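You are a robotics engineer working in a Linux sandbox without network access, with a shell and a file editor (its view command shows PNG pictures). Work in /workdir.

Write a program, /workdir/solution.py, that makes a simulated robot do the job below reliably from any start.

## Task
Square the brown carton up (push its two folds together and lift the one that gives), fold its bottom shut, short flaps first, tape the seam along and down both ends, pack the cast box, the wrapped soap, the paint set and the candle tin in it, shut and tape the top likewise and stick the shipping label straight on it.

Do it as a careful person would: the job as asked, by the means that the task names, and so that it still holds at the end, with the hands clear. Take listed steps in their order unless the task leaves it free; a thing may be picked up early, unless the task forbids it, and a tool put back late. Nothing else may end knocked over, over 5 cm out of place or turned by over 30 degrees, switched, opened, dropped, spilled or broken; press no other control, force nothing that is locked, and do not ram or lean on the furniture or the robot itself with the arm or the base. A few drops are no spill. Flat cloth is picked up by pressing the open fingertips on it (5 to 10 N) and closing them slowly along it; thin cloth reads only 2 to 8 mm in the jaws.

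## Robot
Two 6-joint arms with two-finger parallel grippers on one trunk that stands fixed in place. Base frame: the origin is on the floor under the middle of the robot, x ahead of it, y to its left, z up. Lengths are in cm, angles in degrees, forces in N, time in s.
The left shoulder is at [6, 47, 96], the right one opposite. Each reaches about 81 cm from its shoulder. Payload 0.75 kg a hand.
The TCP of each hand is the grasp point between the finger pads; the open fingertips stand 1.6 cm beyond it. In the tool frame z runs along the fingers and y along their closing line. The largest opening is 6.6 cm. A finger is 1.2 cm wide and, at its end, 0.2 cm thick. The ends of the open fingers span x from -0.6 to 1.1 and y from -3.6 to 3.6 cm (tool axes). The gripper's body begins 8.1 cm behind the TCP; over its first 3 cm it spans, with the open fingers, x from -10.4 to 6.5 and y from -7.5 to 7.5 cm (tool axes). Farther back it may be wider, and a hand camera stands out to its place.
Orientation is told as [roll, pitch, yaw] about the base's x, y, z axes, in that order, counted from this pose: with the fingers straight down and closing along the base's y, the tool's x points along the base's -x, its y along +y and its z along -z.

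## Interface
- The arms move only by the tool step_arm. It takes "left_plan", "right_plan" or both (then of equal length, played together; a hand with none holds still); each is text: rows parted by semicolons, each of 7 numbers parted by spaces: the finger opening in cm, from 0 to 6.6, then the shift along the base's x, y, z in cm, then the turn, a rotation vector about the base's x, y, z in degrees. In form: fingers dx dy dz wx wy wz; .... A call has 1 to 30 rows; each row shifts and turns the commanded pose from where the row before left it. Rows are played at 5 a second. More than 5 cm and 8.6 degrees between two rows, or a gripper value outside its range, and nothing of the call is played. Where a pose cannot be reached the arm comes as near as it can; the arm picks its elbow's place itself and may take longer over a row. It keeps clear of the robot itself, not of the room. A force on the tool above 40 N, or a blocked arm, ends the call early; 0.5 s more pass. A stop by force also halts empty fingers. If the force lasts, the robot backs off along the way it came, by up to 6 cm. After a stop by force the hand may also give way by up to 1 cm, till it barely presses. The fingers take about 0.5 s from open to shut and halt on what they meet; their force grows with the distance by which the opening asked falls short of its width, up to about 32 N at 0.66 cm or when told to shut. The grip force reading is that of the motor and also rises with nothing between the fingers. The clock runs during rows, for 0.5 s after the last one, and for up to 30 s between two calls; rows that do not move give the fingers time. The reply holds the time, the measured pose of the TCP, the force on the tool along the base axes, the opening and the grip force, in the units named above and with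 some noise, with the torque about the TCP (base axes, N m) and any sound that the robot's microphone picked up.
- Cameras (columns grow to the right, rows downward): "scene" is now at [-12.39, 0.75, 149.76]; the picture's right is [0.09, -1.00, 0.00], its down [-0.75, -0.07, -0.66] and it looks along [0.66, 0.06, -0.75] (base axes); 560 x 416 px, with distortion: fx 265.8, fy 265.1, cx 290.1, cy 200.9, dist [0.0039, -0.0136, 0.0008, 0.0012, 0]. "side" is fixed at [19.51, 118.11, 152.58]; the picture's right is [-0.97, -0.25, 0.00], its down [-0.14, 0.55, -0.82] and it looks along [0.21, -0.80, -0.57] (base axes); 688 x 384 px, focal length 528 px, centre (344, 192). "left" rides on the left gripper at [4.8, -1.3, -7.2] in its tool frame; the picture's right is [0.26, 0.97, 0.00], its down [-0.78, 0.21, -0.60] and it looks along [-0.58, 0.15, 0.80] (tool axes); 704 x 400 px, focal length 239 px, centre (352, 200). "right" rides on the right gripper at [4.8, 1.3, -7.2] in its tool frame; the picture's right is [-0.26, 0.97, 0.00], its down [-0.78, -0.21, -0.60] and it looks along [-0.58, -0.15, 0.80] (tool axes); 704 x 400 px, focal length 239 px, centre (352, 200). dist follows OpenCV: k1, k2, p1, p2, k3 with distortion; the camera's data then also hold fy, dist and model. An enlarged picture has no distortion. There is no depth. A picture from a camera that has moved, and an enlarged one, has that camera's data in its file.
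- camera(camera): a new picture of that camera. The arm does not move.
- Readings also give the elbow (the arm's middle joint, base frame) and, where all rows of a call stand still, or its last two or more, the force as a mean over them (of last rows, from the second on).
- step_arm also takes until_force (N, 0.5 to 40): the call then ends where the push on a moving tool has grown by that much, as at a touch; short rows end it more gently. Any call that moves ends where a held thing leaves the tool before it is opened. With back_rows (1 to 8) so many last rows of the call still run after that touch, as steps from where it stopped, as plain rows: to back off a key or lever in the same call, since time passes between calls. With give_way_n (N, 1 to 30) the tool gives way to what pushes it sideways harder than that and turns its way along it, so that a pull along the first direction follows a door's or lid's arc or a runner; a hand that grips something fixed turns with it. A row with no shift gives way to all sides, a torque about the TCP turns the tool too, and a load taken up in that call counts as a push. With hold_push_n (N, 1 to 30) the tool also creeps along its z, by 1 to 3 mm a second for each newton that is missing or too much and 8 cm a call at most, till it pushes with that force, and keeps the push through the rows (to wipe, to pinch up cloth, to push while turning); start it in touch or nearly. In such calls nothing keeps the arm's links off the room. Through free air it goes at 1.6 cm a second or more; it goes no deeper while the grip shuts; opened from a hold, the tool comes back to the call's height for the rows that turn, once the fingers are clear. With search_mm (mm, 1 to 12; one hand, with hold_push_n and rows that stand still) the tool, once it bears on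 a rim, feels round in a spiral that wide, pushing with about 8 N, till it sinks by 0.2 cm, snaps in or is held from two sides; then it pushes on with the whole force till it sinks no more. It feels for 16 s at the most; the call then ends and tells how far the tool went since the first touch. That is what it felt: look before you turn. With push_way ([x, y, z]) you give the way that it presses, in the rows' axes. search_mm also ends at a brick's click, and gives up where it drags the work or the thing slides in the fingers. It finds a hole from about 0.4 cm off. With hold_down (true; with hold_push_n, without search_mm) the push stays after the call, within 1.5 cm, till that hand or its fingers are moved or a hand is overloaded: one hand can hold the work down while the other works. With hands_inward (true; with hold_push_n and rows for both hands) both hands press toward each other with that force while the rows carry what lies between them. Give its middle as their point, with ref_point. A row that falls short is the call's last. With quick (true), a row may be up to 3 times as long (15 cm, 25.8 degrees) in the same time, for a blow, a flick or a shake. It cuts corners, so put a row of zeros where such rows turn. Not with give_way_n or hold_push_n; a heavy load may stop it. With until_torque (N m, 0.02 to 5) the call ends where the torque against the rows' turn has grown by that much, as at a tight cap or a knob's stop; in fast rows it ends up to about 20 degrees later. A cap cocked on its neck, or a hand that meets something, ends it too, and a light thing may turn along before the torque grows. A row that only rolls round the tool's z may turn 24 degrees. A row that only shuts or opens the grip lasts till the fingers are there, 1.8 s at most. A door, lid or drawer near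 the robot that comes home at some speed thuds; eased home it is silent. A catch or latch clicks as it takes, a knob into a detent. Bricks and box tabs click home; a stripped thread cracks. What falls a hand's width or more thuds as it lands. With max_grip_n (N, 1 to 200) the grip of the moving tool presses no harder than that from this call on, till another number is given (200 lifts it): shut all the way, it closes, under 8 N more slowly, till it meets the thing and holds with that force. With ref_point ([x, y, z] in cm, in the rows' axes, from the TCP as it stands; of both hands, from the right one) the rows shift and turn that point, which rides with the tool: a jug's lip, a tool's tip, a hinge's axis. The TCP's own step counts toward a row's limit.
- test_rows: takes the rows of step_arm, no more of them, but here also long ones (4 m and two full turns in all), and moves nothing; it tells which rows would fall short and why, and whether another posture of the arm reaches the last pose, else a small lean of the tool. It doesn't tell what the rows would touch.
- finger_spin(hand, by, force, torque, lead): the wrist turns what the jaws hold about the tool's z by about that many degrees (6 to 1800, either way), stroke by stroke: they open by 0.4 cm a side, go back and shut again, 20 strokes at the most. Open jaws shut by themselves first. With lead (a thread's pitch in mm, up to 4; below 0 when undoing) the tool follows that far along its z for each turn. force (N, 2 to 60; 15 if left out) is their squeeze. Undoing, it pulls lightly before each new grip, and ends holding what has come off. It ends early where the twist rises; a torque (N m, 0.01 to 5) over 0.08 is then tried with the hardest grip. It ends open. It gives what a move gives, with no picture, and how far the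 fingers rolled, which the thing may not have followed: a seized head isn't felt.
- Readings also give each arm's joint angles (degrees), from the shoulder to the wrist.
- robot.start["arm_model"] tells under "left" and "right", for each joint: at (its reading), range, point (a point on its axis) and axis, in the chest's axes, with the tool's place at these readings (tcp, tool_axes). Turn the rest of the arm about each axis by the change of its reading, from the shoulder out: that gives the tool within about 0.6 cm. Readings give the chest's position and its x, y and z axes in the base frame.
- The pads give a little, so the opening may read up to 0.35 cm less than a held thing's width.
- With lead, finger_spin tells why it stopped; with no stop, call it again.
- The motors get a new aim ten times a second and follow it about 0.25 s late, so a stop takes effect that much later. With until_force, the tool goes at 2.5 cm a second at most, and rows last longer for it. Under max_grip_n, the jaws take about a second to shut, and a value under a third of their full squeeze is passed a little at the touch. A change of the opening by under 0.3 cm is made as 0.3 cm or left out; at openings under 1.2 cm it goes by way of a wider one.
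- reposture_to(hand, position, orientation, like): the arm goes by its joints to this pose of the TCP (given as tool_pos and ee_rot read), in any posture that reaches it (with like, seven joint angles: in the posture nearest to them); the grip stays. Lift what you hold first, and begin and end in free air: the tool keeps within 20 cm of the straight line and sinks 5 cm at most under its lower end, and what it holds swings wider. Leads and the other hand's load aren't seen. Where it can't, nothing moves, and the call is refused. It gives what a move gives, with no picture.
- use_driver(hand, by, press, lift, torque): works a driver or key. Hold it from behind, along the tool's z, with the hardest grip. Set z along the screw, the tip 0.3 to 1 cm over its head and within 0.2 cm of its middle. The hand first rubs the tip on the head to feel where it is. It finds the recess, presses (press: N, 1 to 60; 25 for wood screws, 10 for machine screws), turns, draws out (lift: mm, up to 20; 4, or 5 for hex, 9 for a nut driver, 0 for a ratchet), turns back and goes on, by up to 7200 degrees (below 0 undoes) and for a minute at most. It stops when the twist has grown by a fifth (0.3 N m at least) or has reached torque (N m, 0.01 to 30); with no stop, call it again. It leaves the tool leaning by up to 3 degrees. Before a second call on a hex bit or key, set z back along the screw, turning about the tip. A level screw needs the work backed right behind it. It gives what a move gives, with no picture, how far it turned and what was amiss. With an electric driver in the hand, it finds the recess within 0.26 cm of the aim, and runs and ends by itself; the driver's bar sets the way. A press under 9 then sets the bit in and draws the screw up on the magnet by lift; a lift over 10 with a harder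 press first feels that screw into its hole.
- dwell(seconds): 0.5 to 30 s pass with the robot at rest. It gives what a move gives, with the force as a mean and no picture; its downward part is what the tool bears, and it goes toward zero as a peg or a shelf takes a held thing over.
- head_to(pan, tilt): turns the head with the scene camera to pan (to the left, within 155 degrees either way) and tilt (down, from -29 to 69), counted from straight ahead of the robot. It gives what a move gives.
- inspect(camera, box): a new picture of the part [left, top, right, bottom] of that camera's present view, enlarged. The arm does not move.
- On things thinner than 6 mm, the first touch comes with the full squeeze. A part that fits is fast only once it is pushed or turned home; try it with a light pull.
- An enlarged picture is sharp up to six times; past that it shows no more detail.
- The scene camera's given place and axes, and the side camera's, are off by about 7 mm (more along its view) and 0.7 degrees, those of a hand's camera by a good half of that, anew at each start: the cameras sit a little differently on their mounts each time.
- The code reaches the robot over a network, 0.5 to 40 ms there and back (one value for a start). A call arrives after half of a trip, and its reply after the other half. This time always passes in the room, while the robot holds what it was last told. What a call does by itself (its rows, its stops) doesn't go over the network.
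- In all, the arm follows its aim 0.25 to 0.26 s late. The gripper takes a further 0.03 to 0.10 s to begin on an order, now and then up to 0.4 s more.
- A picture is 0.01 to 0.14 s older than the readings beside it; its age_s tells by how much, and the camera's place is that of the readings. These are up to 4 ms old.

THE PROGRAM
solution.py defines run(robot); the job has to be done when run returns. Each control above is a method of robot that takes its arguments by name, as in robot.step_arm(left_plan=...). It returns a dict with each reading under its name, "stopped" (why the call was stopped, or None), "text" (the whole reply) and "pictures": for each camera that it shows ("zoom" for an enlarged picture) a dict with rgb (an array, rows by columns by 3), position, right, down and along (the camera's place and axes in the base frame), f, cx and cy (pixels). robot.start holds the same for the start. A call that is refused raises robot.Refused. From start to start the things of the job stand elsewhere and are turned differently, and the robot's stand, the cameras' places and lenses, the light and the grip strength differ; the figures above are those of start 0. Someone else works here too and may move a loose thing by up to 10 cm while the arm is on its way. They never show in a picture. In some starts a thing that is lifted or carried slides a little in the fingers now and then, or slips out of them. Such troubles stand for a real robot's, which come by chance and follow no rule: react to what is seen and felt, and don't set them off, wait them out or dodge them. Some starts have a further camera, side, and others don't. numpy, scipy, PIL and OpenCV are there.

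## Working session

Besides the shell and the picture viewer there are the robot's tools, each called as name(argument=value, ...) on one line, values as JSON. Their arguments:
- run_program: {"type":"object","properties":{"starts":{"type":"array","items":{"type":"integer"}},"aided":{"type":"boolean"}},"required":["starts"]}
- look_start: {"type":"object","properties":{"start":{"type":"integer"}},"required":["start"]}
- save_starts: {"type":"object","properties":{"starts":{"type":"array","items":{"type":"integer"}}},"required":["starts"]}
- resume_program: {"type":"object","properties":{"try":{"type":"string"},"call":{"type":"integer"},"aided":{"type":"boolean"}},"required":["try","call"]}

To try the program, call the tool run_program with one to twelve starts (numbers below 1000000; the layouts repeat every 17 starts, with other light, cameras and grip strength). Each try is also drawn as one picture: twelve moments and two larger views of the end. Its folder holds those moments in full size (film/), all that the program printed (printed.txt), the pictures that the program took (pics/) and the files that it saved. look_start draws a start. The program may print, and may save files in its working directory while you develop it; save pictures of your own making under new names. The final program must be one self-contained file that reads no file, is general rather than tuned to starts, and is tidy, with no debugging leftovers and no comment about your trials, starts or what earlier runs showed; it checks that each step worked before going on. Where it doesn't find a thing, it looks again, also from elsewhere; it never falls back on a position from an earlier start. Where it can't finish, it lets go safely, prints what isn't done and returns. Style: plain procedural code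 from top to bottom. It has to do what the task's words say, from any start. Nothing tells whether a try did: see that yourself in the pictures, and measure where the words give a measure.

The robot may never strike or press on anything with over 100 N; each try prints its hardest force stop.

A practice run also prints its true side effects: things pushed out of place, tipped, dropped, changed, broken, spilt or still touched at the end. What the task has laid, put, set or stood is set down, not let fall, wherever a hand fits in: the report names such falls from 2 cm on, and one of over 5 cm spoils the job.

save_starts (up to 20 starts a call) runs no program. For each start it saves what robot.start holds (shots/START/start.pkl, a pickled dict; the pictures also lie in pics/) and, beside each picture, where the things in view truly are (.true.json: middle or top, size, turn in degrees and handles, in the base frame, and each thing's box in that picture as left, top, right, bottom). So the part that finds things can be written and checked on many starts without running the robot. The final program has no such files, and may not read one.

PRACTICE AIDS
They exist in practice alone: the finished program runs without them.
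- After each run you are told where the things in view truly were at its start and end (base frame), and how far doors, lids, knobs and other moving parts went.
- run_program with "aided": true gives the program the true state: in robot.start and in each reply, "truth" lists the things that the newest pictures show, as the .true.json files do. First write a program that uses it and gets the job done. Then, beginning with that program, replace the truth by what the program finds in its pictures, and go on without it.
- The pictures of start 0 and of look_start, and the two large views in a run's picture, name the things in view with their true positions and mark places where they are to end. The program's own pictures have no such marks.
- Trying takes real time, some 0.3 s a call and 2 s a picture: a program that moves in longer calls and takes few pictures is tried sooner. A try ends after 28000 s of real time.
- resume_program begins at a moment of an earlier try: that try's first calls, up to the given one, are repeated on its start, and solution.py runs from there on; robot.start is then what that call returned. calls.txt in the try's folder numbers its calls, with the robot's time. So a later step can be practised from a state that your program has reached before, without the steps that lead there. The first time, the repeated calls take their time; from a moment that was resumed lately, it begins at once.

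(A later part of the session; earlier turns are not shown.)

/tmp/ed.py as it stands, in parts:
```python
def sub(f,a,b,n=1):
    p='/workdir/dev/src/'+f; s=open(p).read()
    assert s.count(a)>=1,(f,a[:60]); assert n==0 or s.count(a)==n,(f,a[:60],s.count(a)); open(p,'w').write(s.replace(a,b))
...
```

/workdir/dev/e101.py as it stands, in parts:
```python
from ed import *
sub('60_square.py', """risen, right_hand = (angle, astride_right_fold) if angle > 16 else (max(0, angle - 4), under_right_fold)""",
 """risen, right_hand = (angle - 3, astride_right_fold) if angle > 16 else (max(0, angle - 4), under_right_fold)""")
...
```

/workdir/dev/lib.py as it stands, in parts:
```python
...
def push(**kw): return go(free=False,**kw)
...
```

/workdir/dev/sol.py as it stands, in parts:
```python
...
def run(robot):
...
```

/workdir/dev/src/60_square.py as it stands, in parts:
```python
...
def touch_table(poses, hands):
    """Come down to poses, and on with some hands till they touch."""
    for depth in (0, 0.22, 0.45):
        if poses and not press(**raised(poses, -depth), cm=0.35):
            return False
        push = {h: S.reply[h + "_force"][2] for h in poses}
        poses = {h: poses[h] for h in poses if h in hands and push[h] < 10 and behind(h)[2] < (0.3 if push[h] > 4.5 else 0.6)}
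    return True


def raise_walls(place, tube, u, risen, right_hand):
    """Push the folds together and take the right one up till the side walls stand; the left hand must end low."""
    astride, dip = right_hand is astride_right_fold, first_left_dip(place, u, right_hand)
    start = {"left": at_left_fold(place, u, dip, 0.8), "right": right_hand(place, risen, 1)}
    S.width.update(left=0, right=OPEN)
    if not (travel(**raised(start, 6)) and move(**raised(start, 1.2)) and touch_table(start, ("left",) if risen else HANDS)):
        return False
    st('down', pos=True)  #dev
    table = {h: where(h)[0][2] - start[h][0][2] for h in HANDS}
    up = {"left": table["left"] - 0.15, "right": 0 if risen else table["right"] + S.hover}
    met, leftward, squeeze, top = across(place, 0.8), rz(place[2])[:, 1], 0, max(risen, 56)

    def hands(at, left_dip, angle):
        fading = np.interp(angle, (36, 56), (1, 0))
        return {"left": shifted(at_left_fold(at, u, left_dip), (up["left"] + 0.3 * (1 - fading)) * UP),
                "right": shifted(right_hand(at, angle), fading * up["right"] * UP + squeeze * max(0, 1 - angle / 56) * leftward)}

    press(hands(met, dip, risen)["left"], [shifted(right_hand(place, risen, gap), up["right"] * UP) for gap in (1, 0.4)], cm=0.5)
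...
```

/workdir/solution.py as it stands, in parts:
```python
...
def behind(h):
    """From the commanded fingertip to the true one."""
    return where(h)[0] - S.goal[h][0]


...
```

run_program(starts=[360,1037,1043,1047], aided=true)

```text
start 360: the program ran to its end; ended at 145 s after 71 calls; force stops 0; side effects: none; picture: runs/101_start360/film.png
truly, at the start (base frame, cm): brown carton middle [39.5, -15.3, 74.2], turned -64.0 degrees; cast box middle [30.8, 26.5, 75.5], turned 46.0 degrees; brown carton inside top [35.7, -17.2, 81.8], turned -64.0 degrees; wrapped soap middle [28.6, 10.8, 75.3], turned -73.0 degrees; paint set middle [23.4, -33.4, 75.6], turned -103.0 degrees; candle tin middle [41.3, 27.5, 75.8], turned -148.0 degrees; shipping label middle [40.7, 11.0, 81.5], turned -126.0 degrees; brown carton front bottom flap middle [31.7, -19.1, 74.2], turned to 0.0 degrees (shut 90.0, open 0.0); brown carton left bottom flap middle [30.5, -15.7, 74.8], turned to 0.0 degrees (shut 90.0, open 0.0); brown carton back bottom flap middle [38.2, -32.6, 75.1], turned to 0.0 degrees (shut 90.0, open 0.0); label feeder middle [42.8, 9.5, 77.7], turned -126.0 degrees; brown carton left wall middle [37.9, -12.2, 74.8], turned to 2.0 degrees (shut 90.0, open 0.0); brown carton back wall middle [46.0, -28.8, 75.1], turned to 178.0 degrees (shut 90.0, open 0.0); brown carton left top flap middle [45.4, -8.6, 74.8], turned to 0.0 degrees (shut 90.0, open 0.0); brown carton front top flap middle [47.2, -11.6, 74.2], turned to 0.0 degrees (shut 90.0, open 0.0); brown carton back top flap middle [53.7, -25.1, 75.1], turned to 0.0 degrees (shut 90.0, open 0.0)
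truly, at the end (base frame, cm): brown carton middle [37.8, -16.3, 74.2], turned -90.0 degrees; cast box middle [30.8, 26.5, 75.5], turned 46.0 degrees; brown carton inside top [33.6, -16.3, 81.8], turned -90.0 degrees; wrapped soap middle [28.6, 10.8, 75.3], turned -73.0 degrees; paint set middle [22.2, -36.4, 75.6], turned -117.0 degrees; candle tin middle [41.3, 27.5, 75.8], turned -148.0 degrees; shipping label middle [40.7, 11.0, 81.5], turned -126.0 degrees; red tape gun middle [45.0, -54.9, 76.9], turned 34.0 degrees; brown carton right bottom flap middle [29.6, -27.2, 81.9], turned to -0.3 degrees (shut 90.0, open 0.0); brown carton right wall middle [37.8, -27.2, 81.9], turned to 92.3 degrees (shut 90.0, open 0.0); brown carton right top flap middle [46.1, -27.2, 81.9], turned to -0.0 degrees (shut 90.0, open 0.0); brown carton back bottom flap middle [29.2, -15.7, 89.5], turned to 0.0 degrees (shut 90.0, open 0.0); brown carton back wall middle [37.8, -15.7, 89.5], turned to 87.7 degrees (shut 90.0, open 0.0)
truly, parts that move: brown carton front bottom flap turns from 90 (shut) to 0 (open) degrees: 0 at the start, 0 to 1.7 on the way, 1.2 at the end; brown carton left bottom flap turns from 90 (shut) to 0 (open) degrees: 0 at the start, 0 to 0 on the way, 0 at the end; brown carton back bottom flap turns from 90 (shut) to 0 (open) degrees: 0 at the start, 0 to 0 on the way, 0 at the end; brown carton left wall turns from 90 (shut) to 0 (open) degrees: 2 at the start, 2 to 135 on the way, 92.4 at the end; brown carton back wall turns from 90 (shut) to 0 (open) degrees: 178 at the start, 45 to 178 on the way, 87.7 at the end; brown carton left top flap turns from 90 (shut) to 0 (open) degrees: 0 at the start, 0 to 12.3 on the way, 1.3 at the end; brown carton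 front top flap turns from 90 (shut) to 0 (open) degrees: 0 at the start, 0 to 0.1 on the way, 0.1 at the end; brown carton back top flap turns from 90 (shut) to 0 (open) degrees: 0 at the start, -7.5 to 0 on the way, -1.2 at the end

start 1037: the program ran to its end; ended at 270 s after 143 calls; force stops 0; side effects: none; picture: runs/101_start1037/film.png
truly, at the start (base frame, cm): brown carton middle [42.9, 10.0, 74.2], turned -78.0 degrees; cast box middle [39.6, 32.8, 75.5], turned -108.0 degrees; brown carton inside top [38.8, 9.1, 81.8], turned -78.0 degrees; wrapped soap middle [47.6, 32.6, 75.3], turned -90.0 degrees; paint set middle [39.3, -26.5, 75.6], turned -86.0 degrees; candle tin middle [38.5, 43.7, 75.8], turned -109.0 degrees; shipping label middle [62.8, 43.6, 81.5], turned -102.0 degrees; brown carton back bottom flap middle [37.5, -6.5, 75.1], turned to 0.0 degrees (shut 90.0, open 0.0); brown carton back wall middle [45.9, -4.7, 75.1], turned to 178.0 degrees (shut 90.0, open 0.0); brown carton front bottom flap middle [34.4, 8.2, 74.2], turned to 0.0 degrees (shut 90.0, open 0.0); brown carton left bottom flap middle [34.1, 11.7, 74.8], turned to 0.0 degrees (shut 90.0, open 0.0); brown carton left wall middle [42.2, 13.4, 74.8], turned to 2.0 degrees (shut 90.0, open 0.0); brown carton back top flap middle [54.4, -3.0, 75.1], turned to 0.0 degrees (shut 90.0, open 0.0); brown carton front top flap middle [51.3, 11.7, 74.2], turned to 0.0 degrees (shut 90.0, open 0.0); brown carton left top flap middle [50.3, 15.1, 74.8], turned to 0.0 degrees (shut 90.0, open 0.0); label feeder middle [65.3, 43.1, 77.7], turned -102.0 degrees
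truly, at the end (base frame, cm): brown carton middle [45.8, -2.5, 74.2], turned -79.0 degrees; cast box middle [36.1, 33.0, 75.5], turned -140.0 degrees; wrapped soap middle [47.1, 34.6, 75.3], turned -78.0 degrees; paint set middle [39.3, -26.5, 75.6], turned -86.0 degrees; candle tin middle [38.5, 43.7, 75.8], turned -109.0 degrees; shipping label middle [62.8, 43.6, 81.5], turned -102.0 degrees; candle jar middle [51.0, -75.5, 77.0], turned -90.0 degrees
truly, parts that move: brown carton back bottom flap turns from 90 (shut) to 0 (open) degrees: 0 at the start, 0 to 0.3 on the way, 0.3 at the end; brown carton back wall turns from 90 (shut) to 0 (open) degrees: 178 at the start, 45 to 178 on the way, 87.8 at the end; brown carton front bottom flap turns from 90 (shut) to 0 (open) degrees: 0 at the start, 0 to 0.9 on the way, 0.9 at the end; brown carton left bottom flap turns from 90 (shut) to 0 (open) degrees: 0 at the start, 0 to 0.1 on the way, 0.1 at the end; brown carton left wall turns from 90 (shut) to 0 (open) degrees: 2 at the start, 2 to 135 on the way, 92.2 at the end; brown carton back top flap turns from 90 (shut) to 0 (open) degrees: 0 at the start, 0 to 0.3 on the way, 0.3 at the end; brown carton front top flap turns from 90 (shut) to 0 (open) degrees: 0 at the start, 0 to 0.1 on the way, 0.1 at the end; brown carton left top flap turns from 90 (shut) to 0 (open) degrees: 0 at the start, 0 to 0.1 on the way, 0.1 at the end

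start 1043: the program ran to its end; ended at 119 s after 64 calls; force stops 0; side effects: none; picture: runs/101_start1043/film.png
truly, at the start (base frame, cm): cast box middle [30.8, 13.7, 75.5], turned 31.0 degrees; brown carton inside top [31.3, -2.5, 81.8], turned -90.0 degrees; wrapped soap middle [27.8, 37.5, 75.3], turned 164.0 degrees; paint set middle [24.5, -37.0, 75.6], turned -88.0 degrees; candle tin middle [42.7, 35.5, 75.8], turned -21.0 degrees; shipping label middle [47.5, 23.0, 81.5], turned -90.0 degrees; label feeder middle [50.1, 23.0, 77.7], turned -90.0 degrees; brown carton left wall middle [35.5, 1.0, 74.8], turned to 2.0 degrees (shut 90.0, open 0.0); brown carton back wall middle [35.5, -17.5, 75.1], turned to 178.0 degrees (shut 90.0, open 0.0); brown carton front bottom flap middle [26.9, -2.5, 74.2], turned to 0.0 degrees (shut 90.0, open 0.0); brown carton left bottom flap middle [27.3, 1.0, 74.8], turned to 0.0 degrees (shut 90.0, open 0.0); brown carton back bottom flap middle [26.9, -17.5, 75.1], turned to 0.0 degrees (shut 90.0, open 0.0); brown carton front top flap middle [44.1, -2.5, 74.2], turned to 0.0 degrees (shut 90.0, open 0.0); brown carton left top flap middle [43.7, 1.0, 74.8], turned to 0.0 degrees (shut 90.0, open 0.0); brown carton back top flap middle [44.1, -17.5, 75.1], turned to 0.0 degrees (shut 90.0, open 0.0); leaflet middle [72.9, -10.0, 87.3], turned -90.0 degrees
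truly, at the end (base frame, cm): brown carton middle [36.1, -6.2, 74.2], turned -94.0 degrees; cast box middle [30.9, 14.2, 75.5], turned 29.0 degrees; brown carton inside top [32.0, -5.9, 81.8], turned -94.0 degrees; wrapped soap middle [27.8, 37.5, 75.3], turned 164.0 degrees; paint set middle [24.5, -37.0, 75.6], turned -88.0 degrees; candle tin middle [42.7, 35.5, 75.8], turned -21.0 degrees; shipping label middle [47.5, 23.0, 81.5], turned -90.0 degrees; red tape gun middle [42.9, -44.4, 76.9], turned 32.0 degrees
truly, parts that move: brown carton left wall turns from 90 (shut) to 0 (open) degrees: 2 at the start, 2 to 135 on the way, 92.4 at the end; brown carton back wall turns from 90 (shut) to 0 (open) degrees: 178 at the start, 45 to 178 on the way, 87.6 at the end; brown carton front bottom flap turns from 90 (shut) to 0 (open) degrees: 0 at the start, 0 to 0.9 on the way, 0.8 at the end; brown carton left bottom flap turns from 90 (shut) to 0 (open) degrees: 0 at the start, -0.2 to 0 on the way, -0.2 at the end; brown carton back bottom flap turns from 90 (shut) to 0 (open) degrees: 0 at the start, 0 to 0 on the way, -0 at the end; brown carton front top flap turns from 90 (shut) to 0 (open) degrees: 0 at the start, 0 to 0.1 on the way, 0.1 at the end; brown carton left top flap turns from 90 (shut) to 0 (open) degrees: 0 at the start, 0 to 0 on the way, -0 at the end; brown carton back top flap turns from 90 (shut) to 0 (open) degrees: 0 at the start, 0 to 0 on the way, 0 at the end

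start 1047: the program ran to its end; ended at 158 s after 84 calls; force stops 0; side effects: none; picture: runs/101_start1047/film.png
truly, at the start (base frame, cm): brown carton middle [29.0, -16.5, 74.2], turned -68.0 degrees; cast box middle [30.4, 16.9, 75.5], turned -149.0 degrees; brown carton inside top [25.1, -18.1, 81.8], turned -68.0 degrees; wrapped soap middle [34.8, 6.1, 75.3], turned 45.0 degrees; paint set middle [22.0, -46.4, 75.6], turned -85.0 degrees; candle tin middle [38.5, 31.1, 75.8], turned 73.0 degrees; shipping label middle [49.3, 10.4, 81.5], turned -72.0 degrees; brown carton back wall middle [34.7, -30.4, 75.1], turned to 178.0 degrees (shut 90.0, open 0.0); brown carton back top flap middle [42.7, -27.1, 75.1], turned to 0.0 degrees (shut 90.0, open 0.0); brown carton back bottom flap middle [26.7, -33.6, 75.1], turned to 0.0 degrees (shut 90.0, open 0.0); brown carton front top flap middle [37.0, -13.2, 74.2], turned to 0.0 degrees (shut 90.0, open 0.0); brown carton left wall middle [27.7, -13.3, 74.8], turned to 2.0 degrees (shut 90.0, open 0.0); brown carton left top flap middle [35.3, -10.1, 74.8], turned to 0.0 degrees (shut 90.0, open 0.0); brown carton front bottom flap middle [21.0, -19.8, 74.2], turned to 0.0 degrees (shut 90.0, open 0.0); brown carton left bottom flap middle [20.0, -16.4, 74.8], turned to 0.0 degrees (shut 90.0, open 0.0); label feeder middle [51.8, 11.2, 77.7], turned -72.0 degrees
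truly, at the end (base frame, cm): brown carton middle [33.7, -8.1, 74.2], turned -80.0 degrees; cast box middle [30.4, 16.9, 75.5], turned -149.0 degrees; brown carton inside top [29.6, -8.8, 81.8], turned -80.0 degrees; wrapped soap middle [51.7, 28.8, 75.3], turned 46.0 degrees; paint set middle [22.0, -46.4, 75.6], turned -85.0 degrees; candle tin middle [38.5, 31.1, 75.8], turned 73.0 degrees; shipping label middle [49.3, 10.4, 81.5], turned -72.0 degrees; red tape gun middle [45.9, -56.7, 76.9], turned 14.0 degrees; brown carton right bottom flap middle [27.5, -20.2, 81.9], turned to 0.0 degrees (shut 90.0, open 0.0); brown carton right wall middle [35.6, -18.8, 81.9], turned to 92.4 degrees (shut 90.0, open 0.0)
truly, parts that move: brown carton back wall turns from 90 (shut) to 0 (open) degrees: 178 at the start, 45 to 178 on the way, 87.6 at the end; brown carton back top flap turns from 90 (shut) to 0 (open) degrees: 0 at the start, -0.4 to 0 on the way, -0.4 at the end; brown carton back bottom flap turns from 90 (shut) to 0 (open) degrees: 0 at the start, 0 to 0 on the way, 0 at the end; brown carton front top flap turns from 90 (shut) to 0 (open) degrees: 0 at the start, 0 to 0.1 on the way, 0.1 at the end; brown carton left wall turns from 90 (shut) to 0 (open) degrees: 2 at the start, 2 to 135 on the way, 92.4 at the end; brown carton left top flap turns from 90 (shut) to 0 (open) degrees: 0 at the start, 0 to 2.4 on the way, 1.2 at the end; brown carton front bottom flap turns from 90 (shut) to 0 (open) degrees: 0 at the start, 0 to 1.3 on the way, 1.2 at the end; brown carton left bottom flap turns from 90 (shut) to 0 (open) degrees: 0 at the start, 0 to 0 on the way, -0 at the end
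```

```bash
cd /workdir; ./lgs 101_start1037 2 2; ./lgs 099_start1037 2 2 | head -20;  for s in 360 1043 1047; do ./lgs 101_start$s 2 2 | grep -E " (in|arc|risen|tube) " | tail -5; done
```

```text
 30 == 2 squaring the carton up t=35 wall=65
 31 tube 2 err [-0.39 -0.06 0.5 ] 0.96 | (42.9,10.0,74.2) -78 0
 31 chose (array([42.51, 9.94, 12.5 ]), array([45.11, -1.78, 12.5 ]), 1) room 1.2
 36 down l(41.0,21.9,74.6) e(0.1,-0.2,0.3) F(-2,1,6) w0.0 r(48.5,-16.5,74.4) e(0.1,0.3,0.5) F(-2,-3,7) | (42.9,10.0,74.2) -78 0
 38 in l(40.9,21.9,74.6) e(0.1,-0.1,0.2) F(1,2,-0) w0.0 r(48.0,-15.0,74.5) e(0.1,-0.6,-0.3) F(-5,-7,2) | (42.4,10.8,74.2) -78 0
 39 in l(40.9,22.0,74.6) e(0.1,-0.1,0.2) F(1,2,0) w0.0 r(48.1,-14.9,74.5) e(0.3,-0.9,-0.3) F(-4,-9,3) | (42.4,10.9,74.2) -78 0
 40 arc l e(0.2,0.4,0.1) F(4,7,2) w0.0 r e(1.5,-2.2,-0.9) F(1,-16,-0) | (42.2,11.5,76.5) -80 12
 41 risen l e(-0.3,-0.0,-0.5) F(5,-3,-5) w0.0 r e(-0.2,-0.1,-0.1) F(1,1,1) | (42.0,11.1,74.2) -80 0
 44 tube 2 err [-0.39 -0.02 0.87] 0.98 | (42.0,11.1,74.2) -80 0
 44 chose (array([41.61, 11.08, 10.87]), array([43.31, 2.24, 10.87]), 1) room 1.1
 49 down l(40.8,23.0,75.0) e(0.5,-0.2,0.8) F(2,-1,13) w0.0 r(46.7,-15.6,74.3) e(-0.0,0.1,0.5) F(-10,-8,11) | (42.0,11.1,74.2) -80 0
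 51 in l(40.1,23.4,74.6) e(-0.2,0.2,-0.2) F(4,-2,-3) w0.0 r(46.5,-13.4,75.1) e(0.2,-0.1,-0.1) F(-6,-5,3) | (41.6,12.3,74.2) -79 0
 52 in l(40.0,23.5,74.6) e(-0.2,0.2,-0.2) F(3,-1,-2) w0.0 r(46.5,-13.1,75.2) e(0.4,-0.3,0.0) F(-6,-9,4) | (41.6,12.5,74.2) -79 0
 53 arc l e(-0.3,0.2,-0.2) F(2,-1,-3) w0.0 r e(0.3,0.1,-0.8) F(-0,-1,-4) | (41.6,12.5,74.2) -79 0
 54 arc l e(-0.4,0.3,-0.5) F(2,-2,-3) w0.0 r e(0.3,0.0,-0.6) F(-3,-4,0) | (41.6,12.5,74.2) -79 0
 55 risen? 0.00 | (41.6,12.5,74.2) -79 0
 56 risen l e(-0.5,0.2,-0.7) F(6,-2,-5) w0.0 r e(-0.1,-0.0,-0.0) F(2,1,1) | (41.6,12.5,74.2) -79 0
 59 tube 2 err [-0.09 0. -0.13] 0.94 | (41.6,12.5,74.2) -79 0
 59 chose (array([41.51, 12.5 , 10.87]), array([43.77, 0.72, 10.87]), 1) room 1.1
 64 down l(40.7,24.4,74.2) e(0.5,-0.3,0.4) F(-3,3,5) w0.0 r(46.7,-14.2,74.3) e(-0.0,0.1,0.5) F(-4,-5,7) | (41.6,12.5,74.2) -79 0
 66 in l(40.9,24.7,74.2) e(0.7,0.0,0.2) F(2,4,-2) w0.0 r(46.8,-12.9,74.7) e(0.6,-0.9,-0.2) F(-5,-10,1) | (41.5,13.0,74.2) -80 0
 67 arc l e(0.5,-0.2,0.2) F(2,1,-3) w0.0 r e(0.0,0.0,-0.8) F(-0,0,-4) | (41.5,12.8,74.2) -79 0
 68 arc l e(0.3,-0.2,-0.1) F(4,-2,-4) w0.0 r e(0.2,-0.1,-0.7) F(-5,-3,-0) | (41.5,12.7,74.2) -79 0
 69 risen? 0.00 | (41.5,12.7,74.2) -79 0
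 70 risen l e(0.1,-0.2,-0.3) F(4,-3,-5) w0.0 r e(-0.1,-0.1,0.1) F(4,3,-0) | (41.6,12.7,74.2) -79 0
 73 tube 2 err [-0.13 -0.04 -0.15] 0.93 | (41.6,12.7,74.2) -79 0
 73 chose (array([41.47, 12.66, 10.85]), array([43.73, 0.87, 10.85]), -2) room 1.1
 78 down l(39.6,23.2,77.0) e(2.4,-1.1,2.8) F(2,-1,25) w0.0 r(46.7,-14.0,74.3) e(0.1,0.2,0.5) F(-8,-7,9) | (41.9,12.2,74.2) -80 0
 80 in l(37.9,24.3,77.2) e(0.6,0.1,0.3) F(2,2,1) w0.0 r(46.9,-12.6,74.5) e(0.7,-0.8,0.0) F(-5,-9,5) | (41.5,13.2,74.2) -79 0
 81 arc l e(0.6,0.1,0.3) F(2,0,-2) w0.0 r e(0.3,0.1,-0.8) F(-1,-0,-3) | (41.1,14.3,74.2) -79 0
 82 arc l e(0.4,0.1,0.1) F(3,-2,-3) w0.0 r e(0.2,0.1,-0.7) F(-3,-3,-1) | (41.1,14.3,74.2) -79 0
 83 risen? 0.00 | (41.1,14.3,74.2) -79 0
 84 risen l e(0.7,-0.1,0.9) F(-0,-0,14) w0.0 r e(-0.0,-0.1,-0.4) F(6,4,-3) | (41.1,14.3,74.2) -79 0
 87 tube 2 err [-0.37 0.07 0.69] 0.97 | (41.1,14.3,74.2) -79 0
 87 chose (array([40.73, 14.37, 11.69]), array([43.16, 2.62, 11.69]), -2) room 0.6
 92 down l(37.2,25.4,75.0) e(0.9,-0.5,0.8) F(-1,-0,10) w0.0 r(46.2,-12.3,74.3) e(-0.0,0.1,0.4) F(-9,-9,13) | (41.1,14.3,74.2) -79 0
 94 in l(36.7,25.6,75.0) e(0.4,-0.3,0.1) F(4,-1,-3) w0.0 r(46.0,-10.1,74.3) e(0.2,-0.1,0.1) F(-7,-8,6) | (40.7,15.8,74.2) -78 0
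 95 in l(36.7,25.7,75.0) e(0.4,-0.3,0.1) F(4,-1,-2) w0.0 r(46.1,-9.6,74.3) e(0.5,-0.4,0.1) F(-7,-10,7) | (40.6,16.3,74.2) -79 0
 96 in l(36.7,25.6,75.0) e(0.4,-0.3,0.1) F(3,-1,-3) w0.0 r(46.1,-9.0,74.3) e(0.7,-0.6,0.1) F(-7,-12,8) | (40.5,16.9,74.2) -79 0
 97 arc l e(0.5,-0.1,0.4) F(1,4,4) w0.0 r e(1.2,-1.5,-1.3) F(2,-9,-2) | (40.6,17.6,76.2) -78 11
 98 arc l e(0.6,0.2,0.4) F(0,7,5) w0.0 r e(2.1,-2.4,-1.0) F(3,-16,0) | (40.6,18.5,77.2) -78 16
 99 risen? 0.00 | (40.6,18.5,77.2) -78 16
100 risen l e(0.1,-0.1,-0.1) F(3,-2,-5) w0.0 r e(-0.2,-0.3,-0.8) F(7,4,-3) | (40.4,18.1,74.2) -78 0
103 tube 14 err [-0.76 0.08 -3.07] 0.89 | (40.4,18.1,74.2) -78 0
103 chose (array([42. , 10.5 , 8.93]), array([43.4 , 1.61, 4.93]), 1) room 1.2
106 on l e(-0.0,0.1,0.5) F(-2,2,11) | (40.5,18.0,74.2) -78 0
107 dragged l e(0.5,0.0,0.6) F(-5,10,12) | (43.4,9.8,74.2) -79 0
111 tube 2 err [-0.34 0.04 0.69] 0.96 | (43.4,9.8,74.2) -79 0
111 chose (array([43.06, 9.84, 11.69]), array([45.49, -1.91, 11.69]), 1) room 1.2
116 down l(41.6,21.9,74.2) e(0.1,-0.1,0.4) F(-2,2,5) w0.0 r(48.6,-16.8,74.3) e(0.0,0.1,0.5) F(-10,-7,10) | (43.4,9.8,74.2) -79 0
118 in l(41.6,22.0,74.2) e(0.1,-0.0,0.2) F(-1,2,5) w0.0 r(48.8,-15.4,74.3) e(0.7,-0.8,0.1) F(-5,-8,4) | (43.1,10.4,74.2) -78 0
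119 arc l e(0.2,0.2,0.1) F(3,3,4) w0.0 r e(1.3,-1.4,-0.6) F(0,-8,0) lw=33 | (42.7,10.6,74.2) -81 0
120 arc l e(0.1,0.4,-0.1) F(5,3,-1) w0.0 r e(1.4,-0.9,0.2) F(-1,-8,3) lw=54 | (42.7,10.7,74.3) -80 0
121 risen? 1.00 lw=54 | (42.7,10.7,74.3) -80 0
122 risen l e(0.3,0.8,-0.1) F(1,3,6) w0.0 r e(1.1,0.1,1.1) F(-4,-4,10) lw=93 | (45.2,-1.3,74.6) -82 2
126 tube 34 err [-0.45 -0.01 0.39] 0.93 | (45.2,-1.4,74.2) -81 0
126 chose (array([44.75, -1.41, 9.39]), array([44.75, -1.41, 9.39]), 1) room 1.2
131 down l(43.8,10.6,74.4) e(0.0,-0.2,0.4) F(-6,5,10) w0.0 r(48.1,-24.5,82.4) e(-0.4,-0.3,0.1) F(1,0,2) lw=32 | (45.2,-1.4,74.2) -81 0
133 in l(43.8,10.6,74.4) e(0.0,-0.2,0.2) F(3,-0,1) w0.0 r(47.6,-21.1,82.4) e(-0.3,-0.3,-0.0) F(-7,-3,1) lw=32 | (45.1,-1.3,74.2) -81 0
134 arc l e(-0.1,-0.1,-0.2) F(4,-2,-2) w0.0 r e(0.0,-0.3,-0.1) F(-6,-5,-1) lw=52 | (45.2,-0.7,74.5) -80 2
135 risen l e(0.1,0.3,-0.2) F(-4,6,4) w0.0 r e(0.5,-0.1,0.7) F(-5,-6,5) lw=94 | (45.6,-1.5,74.2) -79 0
136 left r e(0.5,-0.1,0.7) F(-1,-3,8) lw=95 | (45.6,-1.5,74.2) -79 0
137 136 r e(-0.0,-0.1,0.7) F(-8,-9,7) lw=135 | (45.7,-1.8,74.2) -79 0
137 chose [44.75 -1.41 9.39] room 1.2
143 tube 90 err [-0.43 0.59 -0.06] 0.96 | (45.8,-2.5,74.2) -79 0
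143 == END t=270 wall=417 | (45.8,-2.5,74.2) -79 0
 37 == 2 squaring the carton up t=41 wall=97
 38 tube 2 err [-0.33 -0.12 0.39] 0.97 | (42.9,10.0,74.2) -78 0
 38 chose (array([42.57, 9.88, 12.39]), array([45.14, -1.84, 12.39]), 1) room 1.2
 43 down l(41.0,21.9,74.2) e(0.1,-0.1,0.4) F(-5,5,9) w0.0 r(48.3,-16.6,74.3) e(-0.1,0.2,0.4) F(-9,-7,10) | (42.9,10.0,74.2) -78 0
 45 in l(41.1,22.1,74.2) e(0.2,0.1,0.2) F(2,2,-3) w0.0 r(48.2,-15.3,74.5) e(0.3,-0.8,-0.3) F(-6,-9,2) | (42.5,10.6,74.2) -78 0
 46 arc l e(0.3,0.4,0.1) F(2,5,-0) w0.0 r e(0.9,-1.2,-0.8) F(-1,-8,-0) lw=34 | (42.6,10.8,74.3) -78 1
 47 arc l e(0.2,0.4,-0.1) F(3,5,0) w0.0 r e(1.5,-1.1,0.1) F(-1,-10,6) lw=53 | (42.3,10.8,74.3) -80 0
 48 risen? 1.00 lw=53 | (42.3,10.8,74.3) -80 0
 49 risen l e(0.5,0.8,-0.2) F(1,3,7) w0.0 r e(0.6,0.1,0.9) F(-3,-4,6) lw=94 | (44.6,-1.3,74.5) -83 2
 53 tube 34 err [-0.32 -0.04 0.8 ] 0.95 | (44.8,-1.3,74.2) -82 0
 53 chose (array([44.48, -1.34, 8.8 ]), array([44.48, -1.34, 8.8 ]), 1) room 1.2
 58 down l(43.8,10.8,74.4) e(0.2,-0.0,0.4) F(-8,6,11) w0.0 r(47.7,-24.1,83.1) e(-0.3,-0.3,-0.0) F(1,1,2) lw=32 | (44.8,-1.3,74.2) -82 0
 60 in l(43.9,10.8,74.4) e(0.3,-0.0,0.2) F(0,-2,3) w0.0 r(47.3,-20.7,83.2) e(-0.1,-0.3,0.2) F(-5,-2,2) lw=34 | (44.7,-0.6,74.2) -82 0
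 61 arc l e(0.2,0.1,-0.1) F(4,-3,-0) w0.0 r e(0.1,-0.4,-0.2) F(-7,-5,0) lw=53 | (44.8,-0.6,74.3) -81 1
 62 risen l e(0.4,0.3,-0.1) F(-4,7,4) w0.0 r e(0.4,-0.2,0.7) F(-6,-7,6) lw=94 | (45.1,-1.5,74.2) -81 0
 63 left r e(0.4,-0.1,0.7) F(-4,-5,5) lw=95 | (45.1,-1.5,74.2) -81 0
 64 136 r e(0.1,-0.2,0.8) F(-9,-10,8) lw=135 | (45.1,-1.9,74.2) -81 0
 64 chose [44.48 -1.34 8.8 ] room 1.2
 70 tube 90 err [-0.38 0.6 -0.05] 0.96 | (45.2,-2.3,74.2) -80 0
 70 == 3 standing it on end t=119 wall=226
 54 tube 38 err [-0.76 0.09 0.18] 0.97 | (37.9,-22.3,74.2) -87 0
 61 in l(37.8,-9.9,74.5) e(0.3,0.0,0.2) F(4,-2,3) w0.0 r(38.3,-41.6,83.1) e(0.1,-0.3,-0.2) F(5,-2,-4) lw=35 | (37.9,-21.7,74.2) -87 0
 62 arc l e(0.2,0.2,-0.1) F(6,-9,0) w0.0 r e(0.3,-0.3,-0.2) F(2,-1,-4) lw=53 | (38.0,-21.3,74.3) -87 1
 63 risen l e(0.5,0.5,-0.2) F(5,-1,-2) w0.0 r e(0.7,-0.2,0.7) F(-5,-3,13) | (38.1,-22.0,74.2) -86 0
 71 tube 90 err [-0.41 0.38 0.1 ] 0.95 | (37.8,-16.3,74.2) -90 0
 47 tube 34 err [-0.22 -0.24 0.33] 0.97 | (35.7,-11.0,74.2) -94 0
 54 in l(39.5,0.8,74.5) e(0.2,0.0,0.2) F(0,-2,1) w0.0 r(34.4,-30.9,82.5) e(0.1,0.0,0.1) F(-4,-2,3) lw=32 | (35.7,-10.8,74.2) -94 0
 55 arc l e(0.1,0.2,-0.1) F(6,-5,-0) w0.0 r e(0.5,-0.1,0.1) F(-2,-2,-2) lw=52 | (35.8,-10.0,74.6) -93 2
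 56 risen l e(0.6,0.4,-0.2) F(-3,9,4) w0.0 r e(0.8,0.1,0.8) F(-2,-5,11) lw=94 | (36.0,-10.9,74.2) -93 0
 64 tube 90 err [ 0.19 0.25 -0.82] 0.96 | (36.1,-6.2,74.2) -94 0
 68 tube 38 err [-0.58 -0.52 -0.57] 0.94 | (33.9,-12.6,74.2) -88 0
 74 in l(34.1,-0.9,74.7) e(0.0,-0.1,0.2) F(1,1,1) w0.0 r(33.7,-32.2,83.3) e(-0.1,-0.0,0.0) F(-4,-2,2) lw=35 | (33.9,-12.2,74.2) -87 0
 75 arc l e(-0.0,0.0,-0.1) F(4,-4,-3) w0.0 r e(0.3,-0.1,-0.1) F(0,-0,-5) lw=54 | (34.1,-11.9,74.3) -87 1
 76 risen l e(0.5,0.3,-0.1) F(-1,8,0) w0.0 r e(0.7,0.1,0.9) F(-2,-4,14) lw=95 | (34.5,-12.7,74.2) -83 0
 84 tube 90 err [-0.21 0.01 -1.05] 0.94 | (33.7,-8.1,74.2) -80 0
```

```bash
cd /workdir; cat > dev/opens.py <<'EOF'
import glob,re,subprocess
rows=[]
for d in sorted(glob.glob('/workdir/runs/*_start*')):
    b=d.split('/')[-1]
    if int(b[:3])<85: continue
    try: t=subprocess.run(['/workdir/lgs',b,'2','2','zzzz','400'],capture_output=True,text=True).stdout
    except Exception: continue
    cur=None;k=0
    for l in t.splitlines():
        m=re.match(r'\s*\d+ tube (\d+)',l)
        if m: ang=int(m.group(1))
        m=re.match(r'\s*\d+ down l\(([^)]*)\) e\(([^)]*)\) F\(([^)]*)\).* r\(([^)]*)\) e\(([^)]*)\) F\(([^)]*)\)',l)
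        if m and ang<=6:
            g=[x.split(',')[2] for x in m.groups()]; k+=1
            cur=[b[:3]+'_'+b[9:],k,g]; rows.append(cur)
        elif m: cur=None
        m=re.match(r'\s*\d+ in l\(([^)]*)\) e\(([^)]*)\) F\(([^)]*)\).* r\(([^)]*)\) e\(([^)]*)\) F\(([^)]*)\)',l)
        if m and cur: cur[3:]=[[x.split(',')[2] for x in m.groups()]]
        m=re.match(r'\s*\d+ risen\? ([\d.]+)',l)
        if m and cur: cur.append('OK' if float(m.group(1))>.6 else 'flat')
        if re.match(r'\s*\d+ arc ',l) and cur and len(cur)==4 and not 'tilt' in str(cur):
            cur.append('tilt'+l.split()[-1])
for r in rows:
    if len(r)>3: print(r[0],r[1],'down L',*r[2][:3],'R',*r[2][3:],'| in L',*r[3][:3],'R',*r[3][3:],*r[4:])
EOF
python3 dev/opens.py > /tmp/op.txt; wc -l /tmp/op.txt; echo; grep -v OK /tmp/op.txt; echo; grep OK /tmp/op.txt | awk '{print $5}' | sort | uniq -c;  grep OK /tmp/op.txt | awk '$5>=74.5' | tail -20
```

```text
112 /tmp/op.txt

087_220 1 down L 74.2 0.4 14 R 74.3 0.4 7 | in L 74.2 0.2 0 R 74.3 -0.5 -0
087_222 1 down L 74.3 0.6 13 R 74.2 0.3 11 | in L 74.4 0.2 0 R 74.2 -0.5 -2
087_231 1 down L 74.3 0.5 12 R 74.3 0.5 14 | in L 74.2 0.1 -1 R 74.4 -0.4 -4
087_233 1 down L 74.4 0.6 20 R 74.4 0.5 13 | in L 74.4 0.2 3 R 74.4 -0.5 -3
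088_256 1 down L 74.3 0.6 12 R 74.4 0.5 10 | in L 74.4 0.2 2 R 74.4 -0.6 -1 tilt0 flat
088_268 1 down L 74.0 0.2 8 R 74.2 0.3 24 | in L 74.0 0.2 10 R 74.4 -0.4 -2 tilt0 flat
095_343 1 down L 74.3 0.5 12 R 74.1 0.3 5 | in L 74.3 0.2 -1 R 74.3 -0.2 -5 tilt12
095_419 1 down L 74.3 0.5 2 R 74.3 0.5 11 | in L 74.7 0.5 -2 R 74.7 -0.2 1 tilt12 flat
096_275 1 down L 74.1 0.3 10 R 74.6 0.3 3 | in L 74.2 0.3 -1 R 75.1 0.0 0 tilt0 flat
096_419 1 down L 74.7 0.5 2 R 74.2 0.4 10 | in L 74.9 0.3 -3 R 74.4 -0.2 4 tilt0 flat
098_360 1 down L 74.7 0.5 3 R 75.0 0.7 10 | in L 74.7 0.1 -3 R 75.4 -0.4 -3 tilt0 flat
099_1040 1 down L 74.7 0.4 3 R 74.1 0.2 6 | in L 74.7 0.2 2 R 74.1 -0.4 -5 tilt14
099_1040 2 down L 74.3 0.5 12 R 74.0 0.2 8 | in L 74.3 0.2 5 R 74.1 -0.5 -4 tilt14
099_1040 3 down L 74.3 0.5 14 R 74.1 0.2 6 | in L 74.3 0.2 7 R 74.1 -0.3 -3 tilt13
099_1074 1 down L 74.2 0.4 8 R 74.1 0.2 9 | in L 74.2 0.2 5 R 74.1 -0.4 -4 tilt14
099_1074 2 down L 74.2 0.4 11 R 74.1 0.3 5 | in L 74.2 0.2 -1 R 74.2 -0.4 -3 tilt14
099_1074 3 down L 74.2 0.4 10 R 74.1 0.2 3 | in L 74.2 0.2 4 R 74.1 -0.1 -1 tilt13
099_1074 4 down L 74.2 0.4 9 R 74.1 0.3 8 | in L 74.2 0.2 -0 R 74.7 -0.5 -4 tilt15
099_1074 5 down L 74.2 0.4 12 R 74.1 0.3 13 | in L 74.2 0.2 -0 R 74.5 -0.5 -4 tilt14
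099_1074 6 down L 74.2 0.4 8 R 74.1 0.2 8 | in L 74.2 0.2 6 R 74.3 -0.3 -4 tilt14
099_1074 7 down L 74.2 0.4 9 R 74.1 0.2 9 | in L 74.2 0.2 2 R 74.3 -0.3 -4 tilt14
099_1091 1 down L 74.3 0.5 11 R 74.0 0.1 3 | in L 74.3 0.2 4 R 74.2 -0.3 -4 tilt14
099_1091 2 down L 74.3 0.5 9 R 74.0 0.1 6 | in L 74.3 0.2 5 R 74.0 -0.5 -4 tilt13
099_1091 3 down L 74.3 0.3 3 R 74.0 0.1 7 | in L 74.3 0.2 3 R 74.0 -0.2 -1 tilt13
099_1108 1 down L 74.2 0.4 10 R 73.9 0.1 5 | in L 74.2 0.1 6 R 74.0 -0.4 -4 tilt14
099_1108 2 down L 74.2 0.4 7 R 73.9 0.1 5 | in L 74.2 0.2 1 R 74.0 -0.4 -4 tilt13
099_1108 3 down L 74.2 0.4 8 R 73.9 0.1 6 | in L 74.2 0.2 3 R 74.0 -0.1 0 tilt13
099_1108 4 down L 74.7 0.4 3 R 74.0 0.1 8 | in L 74.6 0.1 -0 R 74.7 -0.3 -3 tilt0 flat
099_1125 1 down L 74.4 0.3 10 R 74.2 0.3 8 | in L 74.4 0.2 1 R 74.2 -0.4 -5 tilt14
099_1125 2 down L 74.4 0.4 5 R 74.1 0.3 3 | in L 74.4 0.2 -1 R 74.2 -0.4 -4 tilt14
099_1125 3 down L 74.4 0.3 7 R 74.1 0.3 6 | in L 74.4 0.2 2 R 74.2 -0.0 -1 tilt13
101_1037 1 down L 74.6 0.3 6 R 74.4 0.5 7 | in L 74.6 0.2 0 R 74.5 -0.3 3 tilt12
101_1037 2 down L 75.0 0.8 13 R 74.3 0.5 11 | in L 74.6 -0.2 -2 R 75.2 0.0 4 tilt0 flat
101_1037 3 down L 74.2 0.4 5 R 74.3 0.5 7 | in L 74.2 0.2 -2 R 74.7 -0.2 1 tilt0 flat
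101_1037 4 down L 77.0 2.8 25 R 74.3 0.5 9 | in L 77.2 0.3 1 R 74.5 0.0 5 tilt0 flat
101_1037 5 down L 75.0 0.8 10 R 74.3 0.4 13 | in L 75.0 0.1 -3 R 74.3 0.1 8 tilt11 flat

      1 74.0
      9 74.1
     22 74.2
     33 74.3
     10 74.4
      1 74.5
096_269 2 down L 74.5 0.3 3 R 74.3 0.4 21 | in L 74.5 0.1 0 R 74.3 -0.3 8 tilt0 OK
```

```bash
cd /workdir/dev; cat > e102.py <<'EOF'
from ed import *
sub('60_square.py', """        poses = {h: poses[h] for h in poses if h in hands and push[h] < 10 and behind(h)[2] < (0.3 if push[h] > 4.5 else 0.6)}
""", """        poses = {h: poses[h] for h in poses if h in hands and push[h] < 10
                 and (h == "left" or behind(h)[2] < (0.3 if push[h] > 4.5 else 0.6))}
""")
sub('60_square.py', """table["left"] - 0.15,""", """table["left"] - 0.2,""")
sub('60_square.py', """(up["left"] + 0.3 * (1 - fading))""", """(up["left"] + 0.35 * (1 - fading))""")
EOF
python3 e102.py; cd ..; ./build final; python3 dev/lint.py; cp solution.py dev/final_102.py; rm -rf dev/src_102; cp -r dev/src dev/src_102; wc solution.py; grep -n "#dev\|log(\|st(" solution.py | head
```

```text
final 2067 lines
undefined set() unused set()
 2067 12253 94906 solution.py
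424:    image = cv2.GaussianBlur(np.log(picture["rgb"].astype(np.float32) + 20), (0, 0), blur)
543:    image = np.log(cv2.GaussianBlur(picture["rgb"].astype(np.float32), (0, 0), 1) + 8)
555:    picture["colours"][bleached] = list(COLOURS).index("yellow")
556:    picture["colours"][picture["rgb"].min(axis=2) > 245] = list(COLOURS).index("white")
644:    return np.array([cv2.pointPolygonTest(hull, tuple(pixel), True) for pixel in project(picture, points)])
677:            points += list(line)
816:    for name, place in list(S.places.items()):
1241:    hands = list(pinching(place))
1415:    picture["colours"][cv2.erode(np.uint8(picture["colours"] == list(COLOURS).index("dark")), np.ones((7, 7))) > 0] = 255
1465:    def over_rest(u, height, dip):
```

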